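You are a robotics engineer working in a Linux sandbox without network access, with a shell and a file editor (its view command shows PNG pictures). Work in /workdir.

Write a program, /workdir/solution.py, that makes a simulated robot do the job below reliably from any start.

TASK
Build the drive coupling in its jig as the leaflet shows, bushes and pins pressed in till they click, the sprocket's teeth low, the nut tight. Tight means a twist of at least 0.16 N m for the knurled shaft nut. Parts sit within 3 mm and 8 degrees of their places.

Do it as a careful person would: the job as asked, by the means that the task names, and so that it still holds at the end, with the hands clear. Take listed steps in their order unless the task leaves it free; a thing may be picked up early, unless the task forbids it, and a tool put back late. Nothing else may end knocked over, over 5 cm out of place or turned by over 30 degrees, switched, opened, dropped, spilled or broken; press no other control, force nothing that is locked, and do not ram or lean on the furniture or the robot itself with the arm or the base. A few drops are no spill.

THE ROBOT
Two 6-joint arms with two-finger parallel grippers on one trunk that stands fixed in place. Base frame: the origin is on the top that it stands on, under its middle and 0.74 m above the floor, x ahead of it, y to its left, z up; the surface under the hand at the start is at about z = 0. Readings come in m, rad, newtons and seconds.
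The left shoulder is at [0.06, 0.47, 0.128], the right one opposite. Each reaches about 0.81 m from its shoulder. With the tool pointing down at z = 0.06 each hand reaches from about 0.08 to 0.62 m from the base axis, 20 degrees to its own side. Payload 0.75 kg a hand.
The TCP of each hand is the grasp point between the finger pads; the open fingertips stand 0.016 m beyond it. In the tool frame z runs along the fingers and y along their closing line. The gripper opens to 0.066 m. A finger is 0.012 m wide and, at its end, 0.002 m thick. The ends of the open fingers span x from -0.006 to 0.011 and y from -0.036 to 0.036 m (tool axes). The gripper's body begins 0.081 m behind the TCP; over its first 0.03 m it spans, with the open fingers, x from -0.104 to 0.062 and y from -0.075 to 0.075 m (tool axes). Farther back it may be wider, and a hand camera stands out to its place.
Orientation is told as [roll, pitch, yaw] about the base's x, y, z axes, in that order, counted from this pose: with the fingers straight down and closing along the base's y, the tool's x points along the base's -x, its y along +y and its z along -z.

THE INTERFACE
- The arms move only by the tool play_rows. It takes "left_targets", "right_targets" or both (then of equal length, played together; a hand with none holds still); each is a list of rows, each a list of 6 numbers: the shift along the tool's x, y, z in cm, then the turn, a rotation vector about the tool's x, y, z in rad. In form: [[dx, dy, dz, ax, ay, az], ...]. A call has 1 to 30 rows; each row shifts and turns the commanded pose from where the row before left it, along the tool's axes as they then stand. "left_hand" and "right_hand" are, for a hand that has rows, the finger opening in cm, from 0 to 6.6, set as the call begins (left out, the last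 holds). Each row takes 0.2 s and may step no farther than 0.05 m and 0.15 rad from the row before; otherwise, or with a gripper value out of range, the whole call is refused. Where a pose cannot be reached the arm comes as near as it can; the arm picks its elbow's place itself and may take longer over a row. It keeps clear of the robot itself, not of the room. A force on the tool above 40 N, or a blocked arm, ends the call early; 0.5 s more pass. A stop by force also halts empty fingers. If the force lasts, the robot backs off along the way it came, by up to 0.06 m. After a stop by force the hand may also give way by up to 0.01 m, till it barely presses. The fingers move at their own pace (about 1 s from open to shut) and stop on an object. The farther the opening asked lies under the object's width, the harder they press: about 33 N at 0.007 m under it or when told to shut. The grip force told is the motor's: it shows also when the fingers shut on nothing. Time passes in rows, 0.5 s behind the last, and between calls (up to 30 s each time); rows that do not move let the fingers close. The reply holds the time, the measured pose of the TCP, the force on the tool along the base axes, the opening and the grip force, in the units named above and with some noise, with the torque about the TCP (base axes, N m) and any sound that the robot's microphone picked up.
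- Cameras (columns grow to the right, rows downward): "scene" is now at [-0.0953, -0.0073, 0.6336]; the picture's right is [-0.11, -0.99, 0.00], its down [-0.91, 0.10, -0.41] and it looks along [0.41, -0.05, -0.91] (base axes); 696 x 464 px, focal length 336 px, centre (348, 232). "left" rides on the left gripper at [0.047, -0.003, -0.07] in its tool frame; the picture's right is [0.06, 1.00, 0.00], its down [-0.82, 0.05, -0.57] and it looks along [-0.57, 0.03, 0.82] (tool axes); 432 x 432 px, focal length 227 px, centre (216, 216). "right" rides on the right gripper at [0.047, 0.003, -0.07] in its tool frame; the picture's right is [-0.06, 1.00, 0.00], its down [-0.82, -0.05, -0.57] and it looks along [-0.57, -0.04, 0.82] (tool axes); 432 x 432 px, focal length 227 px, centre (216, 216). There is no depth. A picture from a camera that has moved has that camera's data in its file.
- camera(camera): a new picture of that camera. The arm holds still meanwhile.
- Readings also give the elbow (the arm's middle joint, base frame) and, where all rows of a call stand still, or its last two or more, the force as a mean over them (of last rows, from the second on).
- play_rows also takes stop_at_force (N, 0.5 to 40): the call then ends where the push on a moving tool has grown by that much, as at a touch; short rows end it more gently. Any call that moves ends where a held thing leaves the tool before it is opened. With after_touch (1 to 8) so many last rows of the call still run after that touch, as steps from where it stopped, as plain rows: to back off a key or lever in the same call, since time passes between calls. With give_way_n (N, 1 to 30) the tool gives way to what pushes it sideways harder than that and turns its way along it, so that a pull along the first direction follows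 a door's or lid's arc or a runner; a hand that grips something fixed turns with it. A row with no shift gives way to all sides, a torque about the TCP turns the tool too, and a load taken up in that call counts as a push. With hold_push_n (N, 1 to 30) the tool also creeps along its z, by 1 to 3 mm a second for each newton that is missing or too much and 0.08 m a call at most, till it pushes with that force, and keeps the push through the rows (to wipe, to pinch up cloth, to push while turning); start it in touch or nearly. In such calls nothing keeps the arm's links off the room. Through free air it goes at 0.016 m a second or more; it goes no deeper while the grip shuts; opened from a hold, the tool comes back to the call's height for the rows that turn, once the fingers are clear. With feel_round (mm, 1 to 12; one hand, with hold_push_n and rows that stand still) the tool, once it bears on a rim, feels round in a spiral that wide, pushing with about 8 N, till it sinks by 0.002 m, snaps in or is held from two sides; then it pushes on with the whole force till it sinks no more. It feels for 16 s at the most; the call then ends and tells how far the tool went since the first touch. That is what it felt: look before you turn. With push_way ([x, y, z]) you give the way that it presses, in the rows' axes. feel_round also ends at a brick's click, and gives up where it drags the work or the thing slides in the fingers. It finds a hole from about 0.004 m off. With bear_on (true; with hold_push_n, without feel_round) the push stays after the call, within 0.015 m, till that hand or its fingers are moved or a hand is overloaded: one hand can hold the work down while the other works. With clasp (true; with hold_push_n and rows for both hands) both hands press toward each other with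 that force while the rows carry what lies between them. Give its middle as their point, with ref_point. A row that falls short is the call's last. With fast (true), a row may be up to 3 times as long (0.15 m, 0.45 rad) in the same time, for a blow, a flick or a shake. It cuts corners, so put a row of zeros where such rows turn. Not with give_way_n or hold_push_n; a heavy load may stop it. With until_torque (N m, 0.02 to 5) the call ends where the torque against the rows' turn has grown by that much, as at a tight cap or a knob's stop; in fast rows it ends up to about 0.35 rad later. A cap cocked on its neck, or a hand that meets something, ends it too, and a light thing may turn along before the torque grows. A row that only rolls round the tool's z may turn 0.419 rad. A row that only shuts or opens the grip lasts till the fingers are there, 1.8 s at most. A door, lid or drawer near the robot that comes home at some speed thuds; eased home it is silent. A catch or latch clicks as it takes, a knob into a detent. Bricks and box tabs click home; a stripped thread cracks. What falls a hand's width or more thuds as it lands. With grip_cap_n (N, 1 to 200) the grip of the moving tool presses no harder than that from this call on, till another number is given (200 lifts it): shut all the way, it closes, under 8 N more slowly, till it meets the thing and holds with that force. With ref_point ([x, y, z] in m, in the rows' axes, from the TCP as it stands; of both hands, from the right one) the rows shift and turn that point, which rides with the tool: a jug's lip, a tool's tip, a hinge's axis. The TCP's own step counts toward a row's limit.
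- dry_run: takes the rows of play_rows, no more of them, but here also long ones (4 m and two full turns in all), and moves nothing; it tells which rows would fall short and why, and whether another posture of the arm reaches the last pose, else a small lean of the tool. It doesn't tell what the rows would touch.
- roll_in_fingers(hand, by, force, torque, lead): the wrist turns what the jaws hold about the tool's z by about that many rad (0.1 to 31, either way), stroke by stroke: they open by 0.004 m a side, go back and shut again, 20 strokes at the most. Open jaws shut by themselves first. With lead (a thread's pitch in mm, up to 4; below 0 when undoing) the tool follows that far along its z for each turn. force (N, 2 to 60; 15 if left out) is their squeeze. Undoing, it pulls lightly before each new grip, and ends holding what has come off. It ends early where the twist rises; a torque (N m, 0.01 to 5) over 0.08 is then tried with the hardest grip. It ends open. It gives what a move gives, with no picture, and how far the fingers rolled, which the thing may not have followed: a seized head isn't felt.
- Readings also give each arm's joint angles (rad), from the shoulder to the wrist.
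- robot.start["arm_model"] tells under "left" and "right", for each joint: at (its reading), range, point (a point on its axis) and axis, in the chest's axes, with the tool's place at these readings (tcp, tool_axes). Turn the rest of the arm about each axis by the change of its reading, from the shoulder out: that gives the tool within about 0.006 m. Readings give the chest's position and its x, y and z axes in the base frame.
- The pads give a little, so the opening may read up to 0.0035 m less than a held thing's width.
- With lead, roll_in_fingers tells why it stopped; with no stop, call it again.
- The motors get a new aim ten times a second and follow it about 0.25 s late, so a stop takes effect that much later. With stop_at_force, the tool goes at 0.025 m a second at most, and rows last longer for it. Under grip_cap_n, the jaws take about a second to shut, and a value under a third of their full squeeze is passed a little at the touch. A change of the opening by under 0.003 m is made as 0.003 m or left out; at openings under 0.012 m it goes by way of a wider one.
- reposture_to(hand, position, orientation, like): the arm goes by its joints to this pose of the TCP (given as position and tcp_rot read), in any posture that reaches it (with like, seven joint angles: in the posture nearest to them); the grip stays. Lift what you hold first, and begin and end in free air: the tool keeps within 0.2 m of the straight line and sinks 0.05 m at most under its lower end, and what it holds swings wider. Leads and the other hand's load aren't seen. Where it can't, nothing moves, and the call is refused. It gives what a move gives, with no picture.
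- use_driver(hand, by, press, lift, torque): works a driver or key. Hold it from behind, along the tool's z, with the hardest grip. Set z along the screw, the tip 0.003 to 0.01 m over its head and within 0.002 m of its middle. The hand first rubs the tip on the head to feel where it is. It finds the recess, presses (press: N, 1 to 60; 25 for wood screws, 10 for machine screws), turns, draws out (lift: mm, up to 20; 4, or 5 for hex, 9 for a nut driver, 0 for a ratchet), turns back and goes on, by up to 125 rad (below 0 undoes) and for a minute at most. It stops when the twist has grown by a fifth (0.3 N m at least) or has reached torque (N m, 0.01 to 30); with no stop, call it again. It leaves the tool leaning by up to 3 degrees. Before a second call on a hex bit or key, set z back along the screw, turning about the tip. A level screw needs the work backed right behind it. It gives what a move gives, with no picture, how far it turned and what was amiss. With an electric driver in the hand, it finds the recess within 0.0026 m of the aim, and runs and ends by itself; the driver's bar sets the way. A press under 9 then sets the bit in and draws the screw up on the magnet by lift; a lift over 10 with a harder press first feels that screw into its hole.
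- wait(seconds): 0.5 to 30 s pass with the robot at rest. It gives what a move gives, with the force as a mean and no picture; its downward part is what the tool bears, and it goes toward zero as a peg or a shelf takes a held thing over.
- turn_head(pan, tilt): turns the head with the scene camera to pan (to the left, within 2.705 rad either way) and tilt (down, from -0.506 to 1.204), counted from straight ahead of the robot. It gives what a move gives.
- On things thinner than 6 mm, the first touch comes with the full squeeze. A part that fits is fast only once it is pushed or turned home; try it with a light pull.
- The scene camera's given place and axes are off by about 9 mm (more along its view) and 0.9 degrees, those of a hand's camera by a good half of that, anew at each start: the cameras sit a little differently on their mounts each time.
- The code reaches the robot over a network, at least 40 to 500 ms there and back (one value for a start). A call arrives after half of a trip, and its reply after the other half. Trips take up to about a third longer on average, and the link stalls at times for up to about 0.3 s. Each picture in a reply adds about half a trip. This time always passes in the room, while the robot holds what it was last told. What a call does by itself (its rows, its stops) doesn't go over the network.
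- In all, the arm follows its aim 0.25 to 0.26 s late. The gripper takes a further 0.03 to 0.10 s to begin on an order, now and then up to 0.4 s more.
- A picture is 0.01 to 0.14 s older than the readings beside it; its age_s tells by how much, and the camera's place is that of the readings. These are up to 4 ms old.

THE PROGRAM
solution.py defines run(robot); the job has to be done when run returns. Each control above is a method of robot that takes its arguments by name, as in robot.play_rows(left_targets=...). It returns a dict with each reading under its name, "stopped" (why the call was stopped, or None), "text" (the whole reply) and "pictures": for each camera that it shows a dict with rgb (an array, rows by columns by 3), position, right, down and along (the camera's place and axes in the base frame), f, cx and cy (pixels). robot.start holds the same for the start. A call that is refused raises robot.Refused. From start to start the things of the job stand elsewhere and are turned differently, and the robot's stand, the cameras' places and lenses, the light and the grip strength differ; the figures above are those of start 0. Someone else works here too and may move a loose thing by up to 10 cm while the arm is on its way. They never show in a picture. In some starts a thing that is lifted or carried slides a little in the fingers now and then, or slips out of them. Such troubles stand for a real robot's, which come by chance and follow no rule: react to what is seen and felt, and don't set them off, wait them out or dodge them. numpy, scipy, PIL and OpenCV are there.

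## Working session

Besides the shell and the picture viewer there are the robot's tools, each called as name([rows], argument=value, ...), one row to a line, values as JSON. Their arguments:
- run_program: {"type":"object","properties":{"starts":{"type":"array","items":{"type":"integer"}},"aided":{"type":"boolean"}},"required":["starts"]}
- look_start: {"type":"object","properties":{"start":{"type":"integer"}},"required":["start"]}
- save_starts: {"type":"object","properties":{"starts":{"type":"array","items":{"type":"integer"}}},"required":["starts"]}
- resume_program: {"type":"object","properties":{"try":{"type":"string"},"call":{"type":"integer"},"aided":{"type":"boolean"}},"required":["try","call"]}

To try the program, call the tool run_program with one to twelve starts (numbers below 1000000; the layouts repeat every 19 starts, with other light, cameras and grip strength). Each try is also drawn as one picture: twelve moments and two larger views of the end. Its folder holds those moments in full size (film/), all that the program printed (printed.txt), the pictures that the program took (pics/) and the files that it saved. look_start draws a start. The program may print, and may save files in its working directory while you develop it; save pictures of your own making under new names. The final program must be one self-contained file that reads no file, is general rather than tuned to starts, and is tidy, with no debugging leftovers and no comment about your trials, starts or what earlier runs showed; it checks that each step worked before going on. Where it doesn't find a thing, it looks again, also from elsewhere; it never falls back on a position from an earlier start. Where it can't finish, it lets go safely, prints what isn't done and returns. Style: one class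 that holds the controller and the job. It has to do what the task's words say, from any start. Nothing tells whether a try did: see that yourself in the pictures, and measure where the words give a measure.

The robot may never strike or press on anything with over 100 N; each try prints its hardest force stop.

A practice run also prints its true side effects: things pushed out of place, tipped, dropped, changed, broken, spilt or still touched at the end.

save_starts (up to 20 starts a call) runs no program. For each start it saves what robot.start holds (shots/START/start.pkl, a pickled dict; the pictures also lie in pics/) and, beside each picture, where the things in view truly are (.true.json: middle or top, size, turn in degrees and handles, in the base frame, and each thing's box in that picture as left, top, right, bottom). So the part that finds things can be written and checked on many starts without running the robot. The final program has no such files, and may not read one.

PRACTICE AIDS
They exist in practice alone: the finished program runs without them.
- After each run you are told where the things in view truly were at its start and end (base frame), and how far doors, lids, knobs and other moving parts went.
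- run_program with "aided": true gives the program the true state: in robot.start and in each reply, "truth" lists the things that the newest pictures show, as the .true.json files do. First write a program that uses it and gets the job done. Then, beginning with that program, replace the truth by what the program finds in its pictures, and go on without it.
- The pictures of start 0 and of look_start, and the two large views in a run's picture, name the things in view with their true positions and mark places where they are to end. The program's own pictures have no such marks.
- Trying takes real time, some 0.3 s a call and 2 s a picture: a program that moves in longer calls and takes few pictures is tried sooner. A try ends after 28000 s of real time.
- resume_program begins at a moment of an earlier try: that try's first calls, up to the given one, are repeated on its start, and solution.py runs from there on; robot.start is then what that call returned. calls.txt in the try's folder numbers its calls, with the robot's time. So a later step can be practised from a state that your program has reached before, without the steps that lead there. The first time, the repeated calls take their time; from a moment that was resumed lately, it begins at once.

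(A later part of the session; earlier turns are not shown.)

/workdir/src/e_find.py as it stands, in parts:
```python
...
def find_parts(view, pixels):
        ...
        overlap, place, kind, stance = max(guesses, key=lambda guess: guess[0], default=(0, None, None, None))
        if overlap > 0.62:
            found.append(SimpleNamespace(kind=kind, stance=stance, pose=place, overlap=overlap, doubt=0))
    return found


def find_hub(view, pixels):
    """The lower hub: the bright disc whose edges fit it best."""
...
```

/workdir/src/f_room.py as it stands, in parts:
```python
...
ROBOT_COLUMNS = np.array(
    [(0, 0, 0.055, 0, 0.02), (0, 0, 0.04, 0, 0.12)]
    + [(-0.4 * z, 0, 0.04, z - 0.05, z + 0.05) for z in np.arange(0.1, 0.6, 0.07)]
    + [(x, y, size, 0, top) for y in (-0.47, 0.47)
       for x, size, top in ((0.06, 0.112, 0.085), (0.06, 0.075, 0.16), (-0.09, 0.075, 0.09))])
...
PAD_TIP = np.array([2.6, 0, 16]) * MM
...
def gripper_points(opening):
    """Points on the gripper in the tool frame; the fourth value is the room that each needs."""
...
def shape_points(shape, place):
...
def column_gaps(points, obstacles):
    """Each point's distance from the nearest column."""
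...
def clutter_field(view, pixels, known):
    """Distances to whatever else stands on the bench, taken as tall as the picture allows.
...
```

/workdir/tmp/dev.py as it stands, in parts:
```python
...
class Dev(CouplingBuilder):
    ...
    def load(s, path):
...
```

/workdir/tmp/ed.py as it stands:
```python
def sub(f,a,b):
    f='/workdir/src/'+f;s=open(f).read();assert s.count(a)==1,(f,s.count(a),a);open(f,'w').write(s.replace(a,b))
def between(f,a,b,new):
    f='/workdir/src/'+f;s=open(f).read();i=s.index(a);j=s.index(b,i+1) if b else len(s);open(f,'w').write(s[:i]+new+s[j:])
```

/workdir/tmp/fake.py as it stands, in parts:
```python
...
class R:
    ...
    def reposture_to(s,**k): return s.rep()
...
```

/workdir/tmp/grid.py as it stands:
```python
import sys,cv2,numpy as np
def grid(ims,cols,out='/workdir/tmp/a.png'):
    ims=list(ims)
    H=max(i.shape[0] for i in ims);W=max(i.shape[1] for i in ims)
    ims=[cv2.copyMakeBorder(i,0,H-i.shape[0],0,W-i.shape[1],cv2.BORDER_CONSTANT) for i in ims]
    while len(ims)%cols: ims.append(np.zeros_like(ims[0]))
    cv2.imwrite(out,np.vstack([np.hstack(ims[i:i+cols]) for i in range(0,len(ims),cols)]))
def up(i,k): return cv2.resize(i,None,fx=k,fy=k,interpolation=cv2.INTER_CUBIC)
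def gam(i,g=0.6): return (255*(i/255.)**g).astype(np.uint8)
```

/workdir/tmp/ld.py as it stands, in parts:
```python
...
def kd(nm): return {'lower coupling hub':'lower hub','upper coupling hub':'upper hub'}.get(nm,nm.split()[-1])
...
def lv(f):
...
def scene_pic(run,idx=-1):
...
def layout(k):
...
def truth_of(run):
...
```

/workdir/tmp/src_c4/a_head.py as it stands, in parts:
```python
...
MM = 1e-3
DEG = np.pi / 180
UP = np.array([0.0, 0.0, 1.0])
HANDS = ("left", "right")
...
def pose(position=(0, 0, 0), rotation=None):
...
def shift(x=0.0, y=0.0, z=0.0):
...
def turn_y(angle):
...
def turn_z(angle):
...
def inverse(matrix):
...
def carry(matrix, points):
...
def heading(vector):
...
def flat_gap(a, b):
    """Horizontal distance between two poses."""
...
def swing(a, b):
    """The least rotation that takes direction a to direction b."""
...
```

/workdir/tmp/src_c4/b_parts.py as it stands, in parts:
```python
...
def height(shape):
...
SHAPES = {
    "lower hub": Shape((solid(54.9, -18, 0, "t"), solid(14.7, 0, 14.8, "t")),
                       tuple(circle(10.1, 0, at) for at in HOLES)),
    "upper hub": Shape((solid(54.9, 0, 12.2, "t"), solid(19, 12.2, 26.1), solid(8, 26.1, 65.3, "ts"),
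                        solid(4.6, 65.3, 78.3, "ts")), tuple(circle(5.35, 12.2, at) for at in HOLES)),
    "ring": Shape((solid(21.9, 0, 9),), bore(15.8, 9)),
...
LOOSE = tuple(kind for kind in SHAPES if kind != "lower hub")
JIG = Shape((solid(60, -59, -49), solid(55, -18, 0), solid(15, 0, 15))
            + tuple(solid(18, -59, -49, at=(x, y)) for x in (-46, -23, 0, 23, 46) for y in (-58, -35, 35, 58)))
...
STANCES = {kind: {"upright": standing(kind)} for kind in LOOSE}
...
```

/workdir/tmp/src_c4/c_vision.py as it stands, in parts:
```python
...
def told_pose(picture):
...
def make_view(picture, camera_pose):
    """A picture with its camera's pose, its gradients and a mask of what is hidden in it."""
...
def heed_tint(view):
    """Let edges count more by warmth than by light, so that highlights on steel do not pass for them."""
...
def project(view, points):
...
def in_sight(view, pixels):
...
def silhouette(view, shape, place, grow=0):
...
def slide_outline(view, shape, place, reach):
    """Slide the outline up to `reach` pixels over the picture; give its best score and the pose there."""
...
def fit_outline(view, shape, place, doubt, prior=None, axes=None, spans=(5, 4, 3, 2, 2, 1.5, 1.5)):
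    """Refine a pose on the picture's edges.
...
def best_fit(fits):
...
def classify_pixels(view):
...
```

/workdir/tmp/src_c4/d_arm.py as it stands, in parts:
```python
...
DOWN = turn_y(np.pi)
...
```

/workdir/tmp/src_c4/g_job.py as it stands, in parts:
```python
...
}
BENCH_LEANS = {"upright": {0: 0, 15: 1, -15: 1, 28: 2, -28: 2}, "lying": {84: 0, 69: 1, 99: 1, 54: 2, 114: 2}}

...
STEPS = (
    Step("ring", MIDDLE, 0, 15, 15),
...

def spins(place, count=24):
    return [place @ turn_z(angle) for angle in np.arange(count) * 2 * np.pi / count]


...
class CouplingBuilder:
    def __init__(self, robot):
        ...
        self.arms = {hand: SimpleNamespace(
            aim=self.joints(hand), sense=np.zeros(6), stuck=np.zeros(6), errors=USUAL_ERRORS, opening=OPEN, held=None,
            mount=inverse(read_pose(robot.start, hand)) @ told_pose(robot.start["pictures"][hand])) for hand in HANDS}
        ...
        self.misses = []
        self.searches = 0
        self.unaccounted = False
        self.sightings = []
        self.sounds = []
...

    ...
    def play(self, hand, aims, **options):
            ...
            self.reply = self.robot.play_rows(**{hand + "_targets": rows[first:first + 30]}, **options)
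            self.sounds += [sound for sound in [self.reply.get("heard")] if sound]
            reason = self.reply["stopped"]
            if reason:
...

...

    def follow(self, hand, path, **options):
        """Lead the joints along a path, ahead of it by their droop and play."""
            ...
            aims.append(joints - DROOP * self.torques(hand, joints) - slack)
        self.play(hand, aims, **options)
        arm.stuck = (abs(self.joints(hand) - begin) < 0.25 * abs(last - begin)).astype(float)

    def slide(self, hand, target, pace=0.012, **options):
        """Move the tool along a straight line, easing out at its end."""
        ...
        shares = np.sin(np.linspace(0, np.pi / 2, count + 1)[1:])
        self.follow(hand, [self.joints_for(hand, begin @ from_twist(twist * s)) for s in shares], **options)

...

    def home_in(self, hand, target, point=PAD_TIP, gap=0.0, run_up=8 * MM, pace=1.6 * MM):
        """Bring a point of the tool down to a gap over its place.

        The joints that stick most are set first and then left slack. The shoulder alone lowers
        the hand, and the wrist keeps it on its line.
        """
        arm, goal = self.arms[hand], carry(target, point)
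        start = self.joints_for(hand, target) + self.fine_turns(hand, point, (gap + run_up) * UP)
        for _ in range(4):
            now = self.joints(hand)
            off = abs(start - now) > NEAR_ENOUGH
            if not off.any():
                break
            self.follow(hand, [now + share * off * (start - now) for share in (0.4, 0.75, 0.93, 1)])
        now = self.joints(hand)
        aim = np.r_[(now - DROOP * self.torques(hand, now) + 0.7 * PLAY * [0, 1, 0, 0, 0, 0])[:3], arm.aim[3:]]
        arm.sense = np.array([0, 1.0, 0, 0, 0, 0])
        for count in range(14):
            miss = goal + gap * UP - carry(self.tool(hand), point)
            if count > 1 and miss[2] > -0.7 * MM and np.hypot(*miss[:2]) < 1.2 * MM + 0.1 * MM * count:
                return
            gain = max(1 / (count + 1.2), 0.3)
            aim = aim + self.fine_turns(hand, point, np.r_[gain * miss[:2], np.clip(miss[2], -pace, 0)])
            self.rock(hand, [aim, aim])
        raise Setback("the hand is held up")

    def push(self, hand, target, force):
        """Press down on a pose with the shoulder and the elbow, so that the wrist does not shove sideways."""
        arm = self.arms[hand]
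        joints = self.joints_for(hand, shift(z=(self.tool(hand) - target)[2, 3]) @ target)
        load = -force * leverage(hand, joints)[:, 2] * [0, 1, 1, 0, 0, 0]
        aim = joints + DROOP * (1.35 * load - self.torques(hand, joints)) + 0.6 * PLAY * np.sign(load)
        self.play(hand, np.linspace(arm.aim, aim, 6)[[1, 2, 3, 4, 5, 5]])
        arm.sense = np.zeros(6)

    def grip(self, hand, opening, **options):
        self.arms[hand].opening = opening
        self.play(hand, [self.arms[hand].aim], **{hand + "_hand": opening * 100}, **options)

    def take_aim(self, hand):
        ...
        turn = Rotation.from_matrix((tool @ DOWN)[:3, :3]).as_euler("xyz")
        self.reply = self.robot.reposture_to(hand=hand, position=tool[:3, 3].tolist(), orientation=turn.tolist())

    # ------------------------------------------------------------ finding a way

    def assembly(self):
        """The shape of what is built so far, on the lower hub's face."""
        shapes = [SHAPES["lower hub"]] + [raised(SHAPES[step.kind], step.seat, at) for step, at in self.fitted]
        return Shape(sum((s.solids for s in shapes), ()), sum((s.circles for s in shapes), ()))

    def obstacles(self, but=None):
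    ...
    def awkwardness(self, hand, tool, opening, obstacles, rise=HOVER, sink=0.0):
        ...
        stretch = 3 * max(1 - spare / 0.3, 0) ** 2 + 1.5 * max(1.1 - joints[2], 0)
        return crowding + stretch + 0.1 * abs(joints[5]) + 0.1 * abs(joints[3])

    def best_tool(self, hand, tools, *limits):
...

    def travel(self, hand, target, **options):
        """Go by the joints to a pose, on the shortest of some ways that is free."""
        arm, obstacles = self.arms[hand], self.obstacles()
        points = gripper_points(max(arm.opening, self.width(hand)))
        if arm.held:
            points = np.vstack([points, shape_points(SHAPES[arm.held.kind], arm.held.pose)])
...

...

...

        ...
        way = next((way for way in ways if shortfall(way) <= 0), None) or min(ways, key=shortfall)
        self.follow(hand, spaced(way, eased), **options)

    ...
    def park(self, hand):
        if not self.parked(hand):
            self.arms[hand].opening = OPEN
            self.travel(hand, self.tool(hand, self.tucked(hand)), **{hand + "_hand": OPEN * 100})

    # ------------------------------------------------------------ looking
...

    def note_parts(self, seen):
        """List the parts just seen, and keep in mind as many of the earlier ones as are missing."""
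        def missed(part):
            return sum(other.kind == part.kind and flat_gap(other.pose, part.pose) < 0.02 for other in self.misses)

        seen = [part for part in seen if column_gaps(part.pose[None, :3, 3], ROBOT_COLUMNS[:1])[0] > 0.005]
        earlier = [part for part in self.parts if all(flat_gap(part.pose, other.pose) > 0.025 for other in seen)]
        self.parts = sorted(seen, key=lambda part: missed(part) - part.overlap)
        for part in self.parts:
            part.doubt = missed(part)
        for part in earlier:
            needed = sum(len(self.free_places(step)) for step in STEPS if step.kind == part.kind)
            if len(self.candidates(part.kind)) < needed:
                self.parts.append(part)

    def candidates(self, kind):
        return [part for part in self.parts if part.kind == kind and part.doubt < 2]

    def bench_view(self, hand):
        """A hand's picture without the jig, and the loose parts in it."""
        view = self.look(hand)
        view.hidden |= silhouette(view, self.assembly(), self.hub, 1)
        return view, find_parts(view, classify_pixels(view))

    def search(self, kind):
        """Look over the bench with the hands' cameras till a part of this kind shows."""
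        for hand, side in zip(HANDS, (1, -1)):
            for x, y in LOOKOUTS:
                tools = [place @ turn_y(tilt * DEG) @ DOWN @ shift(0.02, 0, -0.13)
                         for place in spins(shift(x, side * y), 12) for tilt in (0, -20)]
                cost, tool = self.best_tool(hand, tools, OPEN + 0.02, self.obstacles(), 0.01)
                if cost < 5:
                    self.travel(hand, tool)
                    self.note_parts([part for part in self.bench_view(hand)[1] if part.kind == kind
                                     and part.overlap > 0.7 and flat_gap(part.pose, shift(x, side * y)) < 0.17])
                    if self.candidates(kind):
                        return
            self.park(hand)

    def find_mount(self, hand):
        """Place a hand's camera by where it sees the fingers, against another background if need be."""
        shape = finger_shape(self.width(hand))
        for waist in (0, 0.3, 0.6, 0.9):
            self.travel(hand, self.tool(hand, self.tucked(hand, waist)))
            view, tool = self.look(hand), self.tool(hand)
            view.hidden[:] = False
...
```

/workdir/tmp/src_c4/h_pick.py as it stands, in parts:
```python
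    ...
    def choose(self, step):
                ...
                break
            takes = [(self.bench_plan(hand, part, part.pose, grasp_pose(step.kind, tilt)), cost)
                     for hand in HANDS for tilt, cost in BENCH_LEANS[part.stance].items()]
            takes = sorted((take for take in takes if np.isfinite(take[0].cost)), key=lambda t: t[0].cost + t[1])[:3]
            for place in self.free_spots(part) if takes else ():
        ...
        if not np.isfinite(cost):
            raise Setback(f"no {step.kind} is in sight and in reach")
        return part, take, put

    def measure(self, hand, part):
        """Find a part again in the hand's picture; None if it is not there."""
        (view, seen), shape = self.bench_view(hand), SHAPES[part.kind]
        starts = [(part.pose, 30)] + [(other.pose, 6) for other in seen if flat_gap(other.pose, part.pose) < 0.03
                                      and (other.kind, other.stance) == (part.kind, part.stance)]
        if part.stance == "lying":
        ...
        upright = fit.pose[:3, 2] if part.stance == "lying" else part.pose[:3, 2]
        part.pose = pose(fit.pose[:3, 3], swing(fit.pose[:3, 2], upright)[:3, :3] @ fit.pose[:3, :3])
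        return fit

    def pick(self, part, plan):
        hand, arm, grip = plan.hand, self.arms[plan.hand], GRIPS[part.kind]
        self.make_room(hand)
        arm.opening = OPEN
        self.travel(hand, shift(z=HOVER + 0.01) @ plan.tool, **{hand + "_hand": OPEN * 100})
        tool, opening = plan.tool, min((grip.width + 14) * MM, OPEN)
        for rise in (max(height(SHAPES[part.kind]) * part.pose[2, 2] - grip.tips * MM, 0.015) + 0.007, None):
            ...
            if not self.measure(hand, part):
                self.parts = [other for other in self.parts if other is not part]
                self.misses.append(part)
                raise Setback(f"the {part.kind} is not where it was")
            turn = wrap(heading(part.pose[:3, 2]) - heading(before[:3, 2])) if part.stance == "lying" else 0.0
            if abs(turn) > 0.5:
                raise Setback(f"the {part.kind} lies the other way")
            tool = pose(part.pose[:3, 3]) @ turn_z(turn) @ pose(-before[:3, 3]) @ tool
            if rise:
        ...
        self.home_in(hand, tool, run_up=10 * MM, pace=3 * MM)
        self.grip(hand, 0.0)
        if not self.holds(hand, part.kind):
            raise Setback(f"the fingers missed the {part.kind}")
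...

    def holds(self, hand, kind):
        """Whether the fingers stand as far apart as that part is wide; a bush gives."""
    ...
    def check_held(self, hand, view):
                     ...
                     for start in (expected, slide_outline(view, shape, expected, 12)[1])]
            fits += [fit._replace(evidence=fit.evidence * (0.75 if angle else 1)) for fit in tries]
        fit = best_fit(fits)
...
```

```bash
cd /workdir && for th in 0.52 0.58; do sed -i -E "s/\(light < 0\.[0-9]+\) \| \(light > 1.4\)/(light < $th) | (light > 1.4)/" src/c_vision.py; echo $th; python3 tmp/p6.py | cut -c1-90; done
```

```text
0.52
1 bush [0.109, 0.35] area 314723 px 82732 [0.7, 0.02, 0.46] 
2 bush [0.099, 0.344] area 43004 px 12344 [0.58, -0.0, 0.01] 
3 pin [0.509, -0.305] area 13268 px 1536 [1.33, 0.27, 0.12] 
4 pin [0.599, -0.21] area 303 px 54 [1.21, -0.02, 0.01] ov 0.64
7 collar [0.512, -0.115] area 13269 px 1875 [1.28, 0.28, 0.12] 
9 collar [0.45, 0.062] area 255 px 37 [1.05, 0.07, 0.07] ov 0.82
10 pin [0.37, -0.358] area 317 px 49 [1.16, -0.02, 0.0] ov 0.63
10 pin [0.256, -0.259] area 402 px 68 [1.39, -0.06, -0.01] ov 0.65
10 pin [0.244, -0.095] area 368 px 60 [1.62, -0.07, -0.03] ov 0.60
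10 pin [0.447, 0.044] area 977 px 123 [1.3, 0.06, 0.11] ov 0.55
14 collar [0.447, -0.142] area 13218 px 1732 [1.24, 0.27, 0.12] 
0.58
1 bush [0.109, 0.35] area 327741 px 86154 [0.69, 0.02, 0.45] 
2 bush [0.099, 0.344] area 43181 px 12405 [0.58, -0.0, 0.01] 
3 pin [0.509, -0.305] area 13294 px 1539 [1.33, 0.27, 0.12] 
4 pin [0.599, -0.21] area 303 px 54 [1.21, -0.02, 0.01] ov 0.64
7 collar [0.512, -0.115] area 13269 px 1875 [1.28, 0.28, 0.12] 
8 pin [0.412, -0.236] area 13091 px 2020 [1.34, 0.27, 0.12] 
9 collar [0.45, 0.062] area 255 px 37 [1.05, 0.07, 0.07] ov 0.82
10 pin [0.447, 0.044] area 977 px 123 [1.3, 0.06, 0.11] ov 0.55
14 collar [0.447, -0.142] area 13218 px 1732 [1.24, 0.27, 0.12] 
16 bush [0.365, 0.163] area 254351 px 65501 [1.0, 0.03, 0.47] 
```

```bash
cd /workdir && sed -i -E "s/\(light < 0\.[0-9]+\) \| \(light > 1.4\)/(light < 0.52) | (light > 1.4)/" src/c_vision.py && sed -i 's/if overlap > 0.62:/if overlap > 0.56:/' src/e_find.py && nproc && cat > tmp/p7.py <<'E'
exec(open('/workdir/tmp/ld.py').read())
import multiprocessing as mp
def setup(k):
    s,run,_=layout(k);T=[t for t in truth_of(run) if kd(t['name']) in LOOSE]
    hub=[t for t in truth_of(run) if 'lower' in t['name']]
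    mid=lambda g:carry(g.pose,(0,0,height(SHAPES[g.kind])/2))[:2]
    parts=[]
    for t in T:
        kind=kd(t['name']);m=[g for g in s.parts if g.kind==kind and np.hypot(*(mid(g)-t['centre'][:2]))<.035]
        yaw=heading(m[0].pose[:3,2 if kind=='pin' else 0]) if m else 0
        st=list(STANCES[kind])[0]
        parts.append(SimpleNamespace(kind=kind,stance=st,pose=shift(*t['centre'][:2])@turn_z(yaw)@STANCES[kind][st],overlap=1,doubt=0,xy=t['centre'][:2],seen=bool(m),close=False))
    s.parts=parts;s.hub[:2,3]=np.round(s.hub[:2,3]/.05-[.2,0])*.05+[.01,0];s.refused=[]
    p=scene_pic(run,2 if not run.startswith('027') else -1);v=make_view(p,s.scene_error@told_pose(p));v.hidden=silhouette(v,JIG,s.hub,2)|silhouette(v,s.assembly(),s.hub,3);known=v.hidden.copy()
    for part in parts: known|=silhouette(v,SHAPES[part.kind],part.pose,5)
    s.clutter=clutter_field(v,classify_pixels(v),known)
    return s
def job(k):
    s=setup(k);out=[]
    for step in STEPS:
        for part in [p for p in s.parts if p.kind==step.kind]:
            def best():
                return min(s.bench_plan(h,part,part.pose,grasp_pose(step.kind,t)).cost for h in HANDS for t in BENCH_LEANS[part.stance])
            c=best();alt=''
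            if part.kind=='pin':
                P0=part.pose;cs=[]
                for a in range(8): part.pose=shift(*part.xy)@turn_z(a*np.pi/4)@STANCES['pin']['lying'];cs.append(best())
                part.pose=P0;alt=np.round(cs,0)
            if c>4 or (len(alt) and max(alt)>10):
                f=s.fitted;s.fitted=[];c0=best();s.fitted=f
                out.append(f'{k} {part.kind} {part.xy} {"" if part.seen else "?"} cost {c:.1f} bare {c0:.1f} {alt}')
        s.parts=[p for p in s.parts if p.kind!=step.kind];s.fitted+=[(step,at) for at in step.places]
    return out
if __name__=='__main__':
    for o in mp.Pool(4).map(job,range(19)):
        for l in o: print(l)
E
time python3 tmp/p7.py
```

```text
2
0 pin [0.25, -0.271]  cost 3.2 bare 3.2 [ 1. inf  1.  1.  1.  1.  1.  1.]
0 pin [0.401, -0.081]  cost 1.0 bare 1.0 [ 1. inf  1.  1.  1.  1.  1.  1.]
0 pin [0.4, 0.062]  cost 1.3 bare 1.2 [ 1.  1.  1.  6.  1. 17.  1. inf]
1 pin [0.013, -0.107]  cost inf bare inf [ 1.  1.  8.  1. inf  1. inf  1.]
1 pin [0.371, 0.038]  cost 0.8 bare 0.8 [inf  7.  1.  1.  1.  1.  1.  2.]
2 pin [0.232, -0.156]  cost inf bare inf [ 1. 11.  2.  1.  1.  1.  1.  2.]
3 pin [0.335, -0.333]  cost inf bare inf [1. 1. 1. 1. 1. 1. 1. 1.]
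3 pin [0.509, -0.305] ? cost 1.4 bare 1.4 [ 1.  1. inf inf inf inf 15.  1.]
4 pin [0.479, 0.069]  cost 1.3 bare 1.3 [inf  2.  1.  1.  8.  2.  1. inf]
4 pin [0.599, -0.21]  cost inf bare inf [ 1.  1.  1. inf  1.  1.  1. inf]
4 pin [0.364, -0.222]  cost 0.8 bare 0.8 [ 1. inf  1.  1.  1.  1.  1.  1.]
5 pin [0.237, -0.305]  cost 1.2 bare 1.2 [ 1. inf  1.  1.  1.  1.  1.  1.]
5 pin [0.274, -0.246]  cost 0.9 bare 0.9 [ 1. inf  1.  1.  1.  1.  1.  1.]
6 pin [0.35, -0.403]  cost inf bare inf [2. 1. 1. 1. 1. 1. 1. 1.]
6 pin [0.129, -0.251]  cost inf bare inf [1. 1. 2. 1. 1. 1. 1. 1.]
6 pin [-0.096, -0.092]  cost 1.0 bare 1.0 [inf  1.  3. 12.  1. 11.  3. 13.]
6 pin [0.314, -0.233]  cost 1.3 bare 1.3 [ 1. inf  1. 21.  1.  1.  1.  1.]
7 pin [0.278, -0.243]  cost 1.0 bare 1.0 [ 1. inf  1.  1.  1.  1.  1.  1.]
7 pin [0.493, -0.05]  cost 1.9 bare 1.7 [ 2. inf  1. inf  1.  1.  2. inf]
8 pin [0.233, -0.344]  cost 0.9 bare 0.9 [ 1. inf  1.  1.  1.  1.  1.  1.]
8 pin [0.22, -0.264]  cost 0.9 bare 0.9 [ 1. inf  1.  1.  1.  1.  1.  1.]
9 pin [0.3, -0.177]  cost 0.9 bare 0.9 [ 1. inf  1.  1.  1.  1.  1.  1.]
9 pin [0.466, 0.0]  cost 1.0 bare 1.0 [inf inf  1. inf inf  1.  1. inf]
10 pin [0.256, -0.259]  cost 0.9 bare 0.9 [ 1. inf  1.  1.  1.  1.  1.  1.]
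10 pin [0.447, 0.044] ? cost 18.1 bare 1.5 [18.  2. inf inf inf inf 16. inf]
11 pin [0.21, -0.321]  cost 0.9 bare 0.9 [ 1. inf  1.  1.  1.  1.  1.  1.]
11 pin [0.094, -0.297]  cost 1.0 bare 1.0 [ 1.  2. inf  1.  1.  1.  1.  1.]
12 pin [0.42, 0.012]  cost 0.8 bare 0.8 [inf  2.  1.  4.  1.  1.  1. inf]
13 pin [0.36, 0.042]  cost 1.1 bare 1.0 [ 1.  1.  1.  2. 10. 14.  1.  2.]
14 pin [0.29, -0.199]  cost 0.9 bare 0.9 [ 1. inf  1.  1.  1.  1.  1.  1.]
14 pin [0.252, -0.302]  cost 1.0 bare 1.0 [ 1. inf  1.  1.  1.  1.  1.  1.]
14 pin [0.447, -0.092]  cost 1.0 bare 0.9 [ 1. inf  1.  1.  1.  1.  1.  1.]
14 pin [0.352, -0.084]  cost 1.0 bare 0.9 [22. 30. 26. 24. 26.  2.  1.  1.]
15 pin [0.443, -0.096]  cost 0.9 bare 0.9 [ 1. inf  1.  1.  1.  1.  1.  1.]
16 pin [0.284, 0.249]  cost 1.4 bare 1.4 [ 1.  1.  1.  1.  1.  1.  1. inf]
17 pin [0.261, -0.191]  cost inf bare inf [1. 2. 1. 1. 1. 1. 1. 1.]
18 pin [0.481, 0.02]  cost inf bare inf [inf inf  1. inf inf  2.  1. inf]
18 pin [0.359, -0.219]  cost 0.8 bare 0.8 [ 1. inf  1.  1.  1.  1.  1.  1.]
real	0m27.486s
user	0m51.214s
sys	0m0.816s
```

```bash
cd /workdir && cat > tmp/e1.py <<'E'
exec(open('/workdir/tmp/ed.py').read())
sub('g_job.py','''BENCH_LEANS = {"upright": {0: 0, 15: 1, -15: 1, 28: 2, -28: 2}, "lying": {84: 0, 69: 1, 99: 1, 54: 2, 114: 2}}''',
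'''BENCH_LEANS = {"upright": {0: 0, 15: 1, 28: 2, 40: 5}, "lying": {84: 0, 69: 1, 99: 1, 54: 2, 114: 2}}''')
E
python3 tmp/e1.py; sed -i 's/for t in BENCH_LEANS\[part.stance\])/for t0 in BENCH_LEANS[part.stance] for t in (t0,-t0))/' tmp/p7.py; python3 tmp/p7.py
```

```text
0 pin [0.4, 0.062]  cost 1.1 bare 1.1 [ 1.  1.  1.  6.  1. 17.  1.  1.]
1 pin [0.013, -0.107]  cost inf bare inf [ 1.  1.  8.  1. inf  1.  2.  1.]
2 pin [0.232, -0.156]  cost 2.0 bare 2.0 [ 1. 11.  1.  1.  1.  1.  1.  2.]
3 pin [0.509, -0.305] ? cost 1.4 bare 1.4 [ 1.  1. inf inf 16. inf 15.  1.]
4 pin [0.479, 0.069]  cost 1.3 bare 1.3 [inf  2.  1.  1.  2.  2.  1.  1.]
4 pin [0.599, -0.21]  cost inf bare inf [ 1.  1.  1. inf  1.  1.  1. inf]
6 pin [-0.096, -0.092]  cost 1.0 bare 1.0 [inf  1.  3. 12.  1.  1.  1.  1.]
6 pin [0.314, -0.233]  cost 1.3 bare 1.3 [ 1. inf  1. 18.  1.  1.  1.  1.]
7 pin [0.493, -0.05]  cost 1.0 bare 1.0 [ 1.  1.  1. inf  1.  1.  2.  4.]
9 pin [0.466, 0.0]  cost 1.0 bare 1.0 [inf  3.  1. inf inf  1.  1. inf]
10 pin [0.447, 0.044] ? cost 18.1 bare 1.5 [18.  2. inf inf inf inf  9. inf]
14 pin [0.352, -0.084]  cost 1.0 bare 0.9 [20. 30. 26. 24. 26.  2.  1.  1.]
18 pin [0.481, 0.02]  cost inf bare 1.4 [inf inf  1. inf inf  2.  1.  2.]
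```

```bash
cd /workdir && python3 - <<'E'
s=open('/workdir/tmp/p7.py').read()
s=s.replace("""                return min(s.bench_plan(h,part,part.pose,grasp_pose(step.kind,t)).cost for h in HANDS for t0 in BENCH_LEANS[part.stance] for t in (t0,-t0))""",
"""                c=min(s.bench_plan(h,part,part.pose,grasp_pose(step.kind,t)).cost for h in HANDS for t0 in BENCH_LEANS[part.stance] for t in (t0,-t0))
                if c<4 or part.kind!='pin': return c
                O=s.obstacles(but=part);head=carry(part.pose,(0,0,.0405))
                for phi in PH:
                  for psi in PS:
                    Ts=[shift(z=abs(phi)*.2e-3)@pose(head)@turn_z(psi*DEG)@pose(-head)@part.pose@turn_z((phi+(t<0)*180+FL)*DEG)@grasp_pose('pin',t) for t0 in BENCH_LEANS['lying'] for t in (t0,-t0) for FL in (0,180)]
                    Ts=[T for T in Ts if T[2,2]<0]
                    c=min([c]+[s.best_tool(h,Ts,.029,O)[0] for h in HANDS])
                return c""")
s=s.replace("import multiprocessing as mp","import multiprocessing as mp\nPH,PS=eval(sys.argv[1]),eval(sys.argv[2])").replace("range(19)):","(0,1,2,3,4,6,7,9,10,14,18)):")
open('/workdir/tmp/p8.py','w').write(s)
E
python3 tmp/p8.py "(0,8,-8,15,-15)" "(0,)"; echo; python3 tmp/p8.py "(0,)" "(0,15,-15,30,-30)"; echo;  python3 tmp/p8.py "(0,15,-15)" "(0,15,-15,30,-30)"
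```

```text
3 pin [0.509, -0.305] ? cost 1.4 bare 1.4 [ 1.  1.  2. inf 11. inf  2.  1.]
10 pin [0.447, 0.044] ? cost 4.0 bare 1.5 [ 4.  2.  1. 26.  3. inf  2.  2.]
14 pin [0.352, -0.084]  cost 1.0 bare 0.9 [ 2.  2. 26.  9.  3.  2.  1.  1.]

3 pin [0.509, -0.305] ? cost 1.4 bare 1.4 [ 1.  1.  4. 23. 16. inf  2.  1.]
9 pin [0.466, 0.0]  cost 1.0 bare 1.0 [ 2.  3.  1.  2. inf  1.  1.  3.]
10 pin [0.447, 0.044] ? cost 3.4 bare 1.5 [ 3.  2.  1. inf 14. inf  2.  2.]
14 pin [0.352, -0.084]  cost 1.0 bare 0.9 [ 4. 23. 25. 24. 24.  2.  1.  1.]
18 pin [0.481, 0.02]  cost inf bare 1.4 [18.  2.  1.  3. inf  2.  1.  2.]

3 pin [0.509, -0.305] ? cost 1.4 bare 1.4 [ 1.  1.  2. 10. 11.  5.  1.  1.]
14 pin [0.352, -0.084]  cost 1.0 bare 0.9 [ 1.  2. 24.  9.  3.  2.  1.  1.]
```

```bash
cd /workdir && cat > tmp/p9.py <<'E'
exec(open('/workdir/tmp/ld.py').read())
rows=[]
for f in sorted(glob.glob('/workdir/runs/026_*/fits.pkl')):
    run=f[:-9]
    for n,name,kind,P in pickle.load(open(f,'rb')):
        if name!='held' or kind!='pin': continue
        v=lv(run+'/v/%04d.pkl'%n);d=v.d;tool=d.tool;shape=SHAPES['pin'];pinch=tool@pose(PAD_TIP-6*MM*UP);out=[]
        for tint in (0,1):
            if tint: heed_tint(v)
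            E=[]
            for angle in np.array([0, 10, -10, 20, -20, 30, -30]) * DEG:
                ex=pinch @ turn_y(angle) @ inverse(pinch) @ tool @ d.held['pose']
                E.append(best_fit([fit_outline(v, shape, st, (1.5, 0.5, 1, 0.7, 3, 3), ex, pinch) for st in (ex, slide_outline(v, shape, ex, 12)[1])]))
            far=[e for e in E[1:] if np.linalg.norm(e.pose[:3,3]-E[0].pose[:3,3])>.003]
            b=best_fit(far)
            out+=[E[0].quality,E[0].evidence,b.quality if b else 0,b.evidence if b else 0,np.linalg.norm((E[0].pose-tool@d.held['pose'])[:3,3])*1e3]
        rows.append((run[-7:],n,np.array(out)))
A=np.array([r[2] for r in rows]);print(len(A),np.percentile(A,[5,25,50,95],axis=0))
for r in rows:
    if r[2][0]<.58 or r[2][3]>.9*r[2][1]: print(*r)
E
python3 tmp/p9.py
```

```text
82 [[ 0.62 15.89  0.41  6.77  0.31  0.58 13.77  0.39  4.48  0.31]
 [ 0.67 18.79  0.49  9.06  0.63  0.65 17.46  0.53  9.75  0.64]
 [ 0.74 21.67  0.54 11.28  0.93  0.73 21.34  0.58 11.93  0.85]
 [ 0.86 35.89  0.79 23.94  2.1   0.87 39.48  0.86 29.21  1.83]]
_start1 414 [ 0.55 18.78  0.61 20.15  1.09  0.77 35.67  0.56 21.44  0.71]
start10 529 [ 0.7  20.71  0.56 18.64  1.33  0.8  25.71  0.59 15.97  0.75]
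start11 405 [ 0.62 15.86  0.53 15.68  1.68  0.74 23.58  0.54 16.62  0.65]
_start3 403 [ 0.64 16.59  0.8  15.35  1.01  0.77 22.49  0.84 11.9   1.01]
_start3 569 [ 0.47  7.81  0.7  12.9   2.59  0.61 15.03  0.66  9.95  2.37]
_start3 572 [ 0.8  16.49  0.74 19.64  1.71  0.83 17.42  0.58 14.48  1.84]
_start3 610 [ 0.79 16.82  0.7  17.93  0.59  0.92 19.7   0.92 13.07  0.6 ]
_start3 629 [ 0.83 17.93  0.88 24.24  0.94  0.88 19.8   0.87 24.03  0.63]
_start6 362 [ 0.67 35.89  0.63 32.98  1.41  0.64 32.77  0.61 41.34  1.51]
_start7 555 [ 0.62 27.73  0.53 30.17  2.11  0.76 39.68  0.58 38.56  1.28]
```

```bash
cd /workdir && cat > tmp/e1.py <<'E'
exec(open('/workdir/tmp/ed.py').read())
# ---- finding
sub('e_find.py','''            found.append(SimpleNamespace(kind=kind, stance=stance, pose=place, overlap=overlap, doubt=0))
''','''            whole = in_sight(view, project(view, shape_points(SHAPES[kind], place)[:, :3])).all()
            found.append(SimpleNamespace(kind=kind, stance=stance, pose=place, overlap=overlap, whole=whole,
                                         doubt=0, seen_close=False))
''')
sub('e_find.py','def find_hub(','''def apart(a, b):
    """Distance between the middles of two parts."""
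    return flat_gap(*(part.pose @ shift(z=height(SHAPES[part.kind]) / 2) for part in (a, b)))


def find_hub(''')
# ---- job
sub('g_job.py','''BENCH_LEANS = {"upright": {0: 0, 15: 1, 28: 2, 40: 5}, "lying": {84: 0, 69: 1, 99: 1, 54: 2, 114: 2}}''',
'''
# Further leans for merely moving a part on the bench; a lying one can also be taken a little from the side.
BENCH_LEANS = {"upright": {0: 0, 15: 1, 28: 2, 40: 5}, "lying": {84: 0, 69: 1, 99: 1, 54: 2, 114: 2}}
SIDE_LEANS = {"upright": {0: 0}, "lying": {0: 0, 8: 1.5, -8: 1.5, 15: 3, -15: 3}}''')
sub('g_job.py','def spins(','''def bench_grasps(part):
    """All the ways to hold a part for moving it, with their costs."""
    return [(turn_z(side * DEG) @ grasp_pose(part.kind, tilt) @ shift(z=-0.2 * abs(side) * MM), cost + side_cost)
            for size, cost in BENCH_LEANS[part.stance].items() for tilt in {size, -size}
            for side, side_cost in SIDE_LEANS[part.stance].items()]


def spins(''')
sub('g_job.py','''        self.searches = 0
        self.unaccounted = False
''','''        self.unsure = []
        self.dead_ends = []
''')
between('g_job.py','    def home_in(','    def push(','''    def home_in(self, hand, target, point=PAD_TIP, gap=0.0, run_up=8 * MM, pace=1.6 * MM):
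        """Bring a point of the tool down to a gap over its place, or to a light touch just short of that.

        The joints that stick most are set first and then left slack. The shoulder alone lowers
        the hand, and the wrist keeps it on its line.
        """
        arm, goal = self.arms[hand], carry(target, point) + gap * UP
        self.dead_ends.append((hand, target))
        start = self.joints_for(hand, target) + self.fine_turns(hand, point, (gap + run_up) * UP)
        for _ in range(4):
            now = self.joints(hand)
            off = abs(start - now) > NEAR_ENOUGH
            if not off.any():
                break
            self.follow(hand, [now + share * off * (start - now) for share in (0.4, 0.75, 0.93, 1)])
        now = self.joints(hand)
        aim = np.r_[(now - DROOP * self.torques(hand, now) + 0.7 * PLAY * [0, 1, 0, 0, 0, 0])[:3], arm.aim[3:]]
        arm.sense = np.array([0, 1.0, 0, 0, 0, 0])
        miss, lag = goal - carry(self.tool(hand), point), 0.0
        for count in range(16):
            gain, drop, before = max(1 / (count + 1.2), 0.3), np.clip(-miss[2], 0, pace), miss[2]
            aim = aim + self.fine_turns(hand, point, np.r_[gain * miss[:2], -drop])
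            self.rock(hand, [aim, aim])
            miss = goal - carry(self.tool(hand), point)
            aside, lag = np.hypot(*miss[:2]), max(lag + drop - 2 * (miss[2] - before), 0)
            touches = lag > 4.5 * MM and miss[2] > -5 * MM and aside < 3 * MM
            if touches:
                self.rock(hand, [aim + self.fine_turns(hand, point, lag * UP)] * 2)
            if touches or (count and miss[2] > -0.7 * MM and aside < (1.3 + 0.1 * count) * MM):
                self.dead_ends.pop()
                return
            if lag > 11 * MM:
                break
        raise Setback("the hand is held up")

''')
sub('g_job.py','''        self.reply = self.robot.reposture_to(hand=hand, position=tool[:3, 3].tolist(), orientation=turn.tolist())
''','''        try:
            self.reply = self.robot.reposture_to(hand=hand, position=tool[:3, 3].tolist(), orientation=turn.tolist())
            self.listen()
        except self.robot.Refused:
            arm.aim = joints

    def listen(self):
        self.sounds += [sound for sound in [self.reply.get("heard")] if sound]
''')
sub('g_job.py','''            self.sounds += [sound for sound in [self.reply.get("heard")] if sound]
            reason''','''            self.listen()
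            reason''')
sub('g_job.py','''        return crowding + stretch + 0.1 * abs(joints[5]) + 0.1 * abs(joints[3])
''','''        failures = sum(name == hand and (abs(tool - other)[:3] < (0.2, 0.2, 0.2, 0.02)).all()
                       for name, other in self.dead_ends)
        return crowding + stretch + 4 * failures + 0.1 * abs(joints[5]) + 0.1 * abs(joints[3])
''')
sub('g_job.py','''    def travel(self, hand, target, **options):
        """Go by the joints to a pose, on the shortest of some ways that is free."""
        arm, obstacles = self.arms[hand], self.obstacles()
        points = gripper_points(max(arm.opening, self.width(hand)))
''','''    def travel(self, hand, target):
        """Go by the joints to a pose, on the shortest of some ways that is free."""
        arm, obstacles = self.arms[hand], self.obstacles()
        points = gripper_points(self.width(hand))
''')
sub('g_job.py','self.follow(hand, spaced(way, eased), **options)','self.follow(hand, spaced(way, eased))')
sub('g_job.py','''            self.arms[hand].opening = OPEN
            self.travel(hand, self.tool(hand, self.tucked(hand)), **{hand + "_hand": OPEN * 100})
''','''            self.travel(hand, self.tool(hand, self.tucked(hand)))
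''')
sub('g_job.py','''    def grip(self, hand, opening, **options):
        self.arms[hand].opening = opening
        self.play(hand, [self.arms[hand].aim], **{hand + "_hand": opening * 100}, **options)
''','''    def grip(self, hand, opening):
        self.play(hand, [self.arms[hand].aim], **{hand + "_hand": opening * 100})
''')
sub('g_job.py','errors=USUAL_ERRORS, opening=OPEN, held=None','errors=USUAL_ERRORS, held=None')
sub('g_job.py','def follow(self, hand, path, **options):','def follow(self, hand, path):')
sub('g_job.py','self.play(hand, aims, **options)\n        arm.stuck','self.play(hand, aims)\n        arm.stuck')
sub('g_job.py','def slide(self, hand, target, pace=0.012, **options):','def slide(self, hand, target, pace=0.012):')
sub('g_job.py','for s in shares], **options)','for s in shares])')
between('g_job.py','    def note_parts(','    def candidates(','''    def note_parts(self, seen):
        """List the parts that the scene camera shows.

        What a hand has seen from close by outranks them, and of the other earlier parts as many
        are kept in mind as are missing.
        """
        seen = [part for part in seen if column_gaps(part.pose[None, :3, 3], ROBOT_COLUMNS[:1])[0] > 0.005]
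        kept = [part for part in self.parts if part.seen_close and any(apart(part, other) < 0.025 for other in seen)]
        unseen = [part for part in self.parts if all(apart(part, other) >= 0.025 for other in seen)]
        seen = [part for part in seen if all(apart(part, other) >= 0.025 for other in kept)]
        for part in seen:
            part.doubt = sum(other.kind == part.kind and apart(other, part) < 0.02 for other in self.misses)
        self.parts = sorted(kept + seen, key=lambda part: part.doubt - part.overlap - part.seen_close)
        for part in unseen:
            needed = sum(len(self.free_places(step)) for step in STEPS if step.kind == part.kind)
            if len(self.candidates(part.kind)) < needed:
                self.parts.append(part)

    def note_close(self, part):
        part.seen_close, part.doubt = True, 0
        self.parts = [part] + [other for other in self.parts if apart(part, other) >= 0.02]

''')
between('g_job.py','    def search(','    def find_mount(','''    def search(self, kind):
        """Look over the bench with the hands' cameras till a part of this kind shows."""
        for hand, side in zip(HANDS, (1, -1)):
            self.grip(hand, OPEN)
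            for x, y in LOOKOUTS:
                spot = shift(x, side * y)
                tools = [place @ turn_y(tilt * DEG) @ DOWN @ shift(0.02, 0, -0.13)
                         for place in spins(spot, 12) for tilt in (0, -20)]
                cost, tool = self.best_tool(hand, tools, OPEN + 0.02, self.obstacles(), 0.01)
                if cost > 5:
                    continue
                self.travel(hand, tool)
                for part in self.bench_view(hand)[1]:
                    if part.kind == kind and part.whole and part.overlap > 0.7 and flat_gap(part.pose, spot) < 0.17:
                        self.note_close(part)
                if self.candidates(kind):
                    return
            self.park(hand)
        raise Setback(f"no {kind} is in sight")

''')
# ---- picking
sub('h_pick.py','''            takes = [(self.bench_plan(hand, part, part.pose, grasp_pose(step.kind, tilt)), cost)
                     for hand in HANDS for tilt, cost in BENCH_LEANS[part.stance].items()]
''','''            takes = [(self.bench_plan(hand, part, part.pose, grasp), cost)
                     for hand in HANDS for grasp, cost in bench_grasps(part)]
''')
sub('h_pick.py','''            raise Setback(f"no {step.kind} is in sight and in reach")
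''','''            for part in parts:
                self.forget(part)
            raise Setback(f"no {step.kind} is in reach")
''')
sub('h_pick.py','    def measure(','''    def forget(self, part):
        """Take a part off the list, and doubt it if the scene camera shows it there again."""
        self.parts = [other for other in self.parts if other is not part]
        self.misses.append(part)

    def measure(''')
sub('h_pick.py','''for other in seen if flat_gap(other.pose, part.pose) < 0.03
''','''for other in seen if apart(other, part) < 0.035
''')
sub('h_pick.py','''swing(fit.pose[:3, 2], upright)[:3, :3] @ fit.pose[:3, :3])
        return fit
''','''swing(fit.pose[:3, 2], upright)[:3, :3] @ fit.pose[:3, :3])
        part.seen_close = True
        return fit
''')
sub('h_pick.py','''        self.make_room(hand)
        arm.opening = OPEN
        self.travel(hand, shift(z=HOVER + 0.01) @ plan.tool, **{hand + "_hand": OPEN * 100})
''','''        self.grip(hand, min((grip.width + 30) * MM, OPEN))
        self.travel(hand, shift(z=HOVER + 0.01) @ plan.tool)
''')
sub('h_pick.py','''                self.parts = [other for other in self.parts if other is not part]
                self.misses.append(part)
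                raise Setback(f"the {part.kind} is not where it was")
''','''                self.forget(part)
                raise Setback(f"the {part.kind} is not where it was")
''')
sub('h_pick.py','''            if abs(turn) > 0.5:
                raise Setback(f"the {part.kind} lies the other way")
''','''            if abs(turn) > 0.4:
                raise Setback(f"the {part.kind} lies another way")
''')
between('h_pick.py','''        self.grip(hand, 0.0)
        if not self.holds(hand, part.kind):''','    def holds(','''        short = (self.tool(hand) - tool)[2, 3]
        self.grip(hand, 0.0)
        part.seen_close = False
        if not self.holds(hand, part.kind):
            self.dead_ends.append((hand, tool))
            raise Setback(f"the fingers missed the {part.kind}")
        resting = part.pose if part.kind == "upper hub" else tool @ inverse(plan.grasp)
        gripped = inverse(self.tool(hand)) @ shift(z=short * (short > MM)) @ resting
        gripped[1, 3] = 0
        self.parts = [other for other in self.parts if other is not part]
        arm.held = SimpleNamespace(kind=part.kind, stance=part.stance, pose=gripped, jolted=False)
        self.slide(hand, shift(z=HOVER) @ tool)
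        self.check_held(hand, self.look(hand))

''')
sub('h_pick.py','''fits += [fit._replace(evidence=fit.evidence * (0.75 if angle else 1)) for fit in tries]''',
'''weight = 1 if not angle else 0.9 if held.jolted else 0.5
            fits += [fit._replace(evidence=fit.evidence * weight) for fit in tries]''')
E
python3 tmp/e1.py; grep -n "opening" src/g_job.py src/h_pick.py | grep "arm\b\|arms\["
```

```text
src/g_job.py:236:        self.play(hand, [self.arms[hand].aim], **{hand + "_hand": opening * 100})
```

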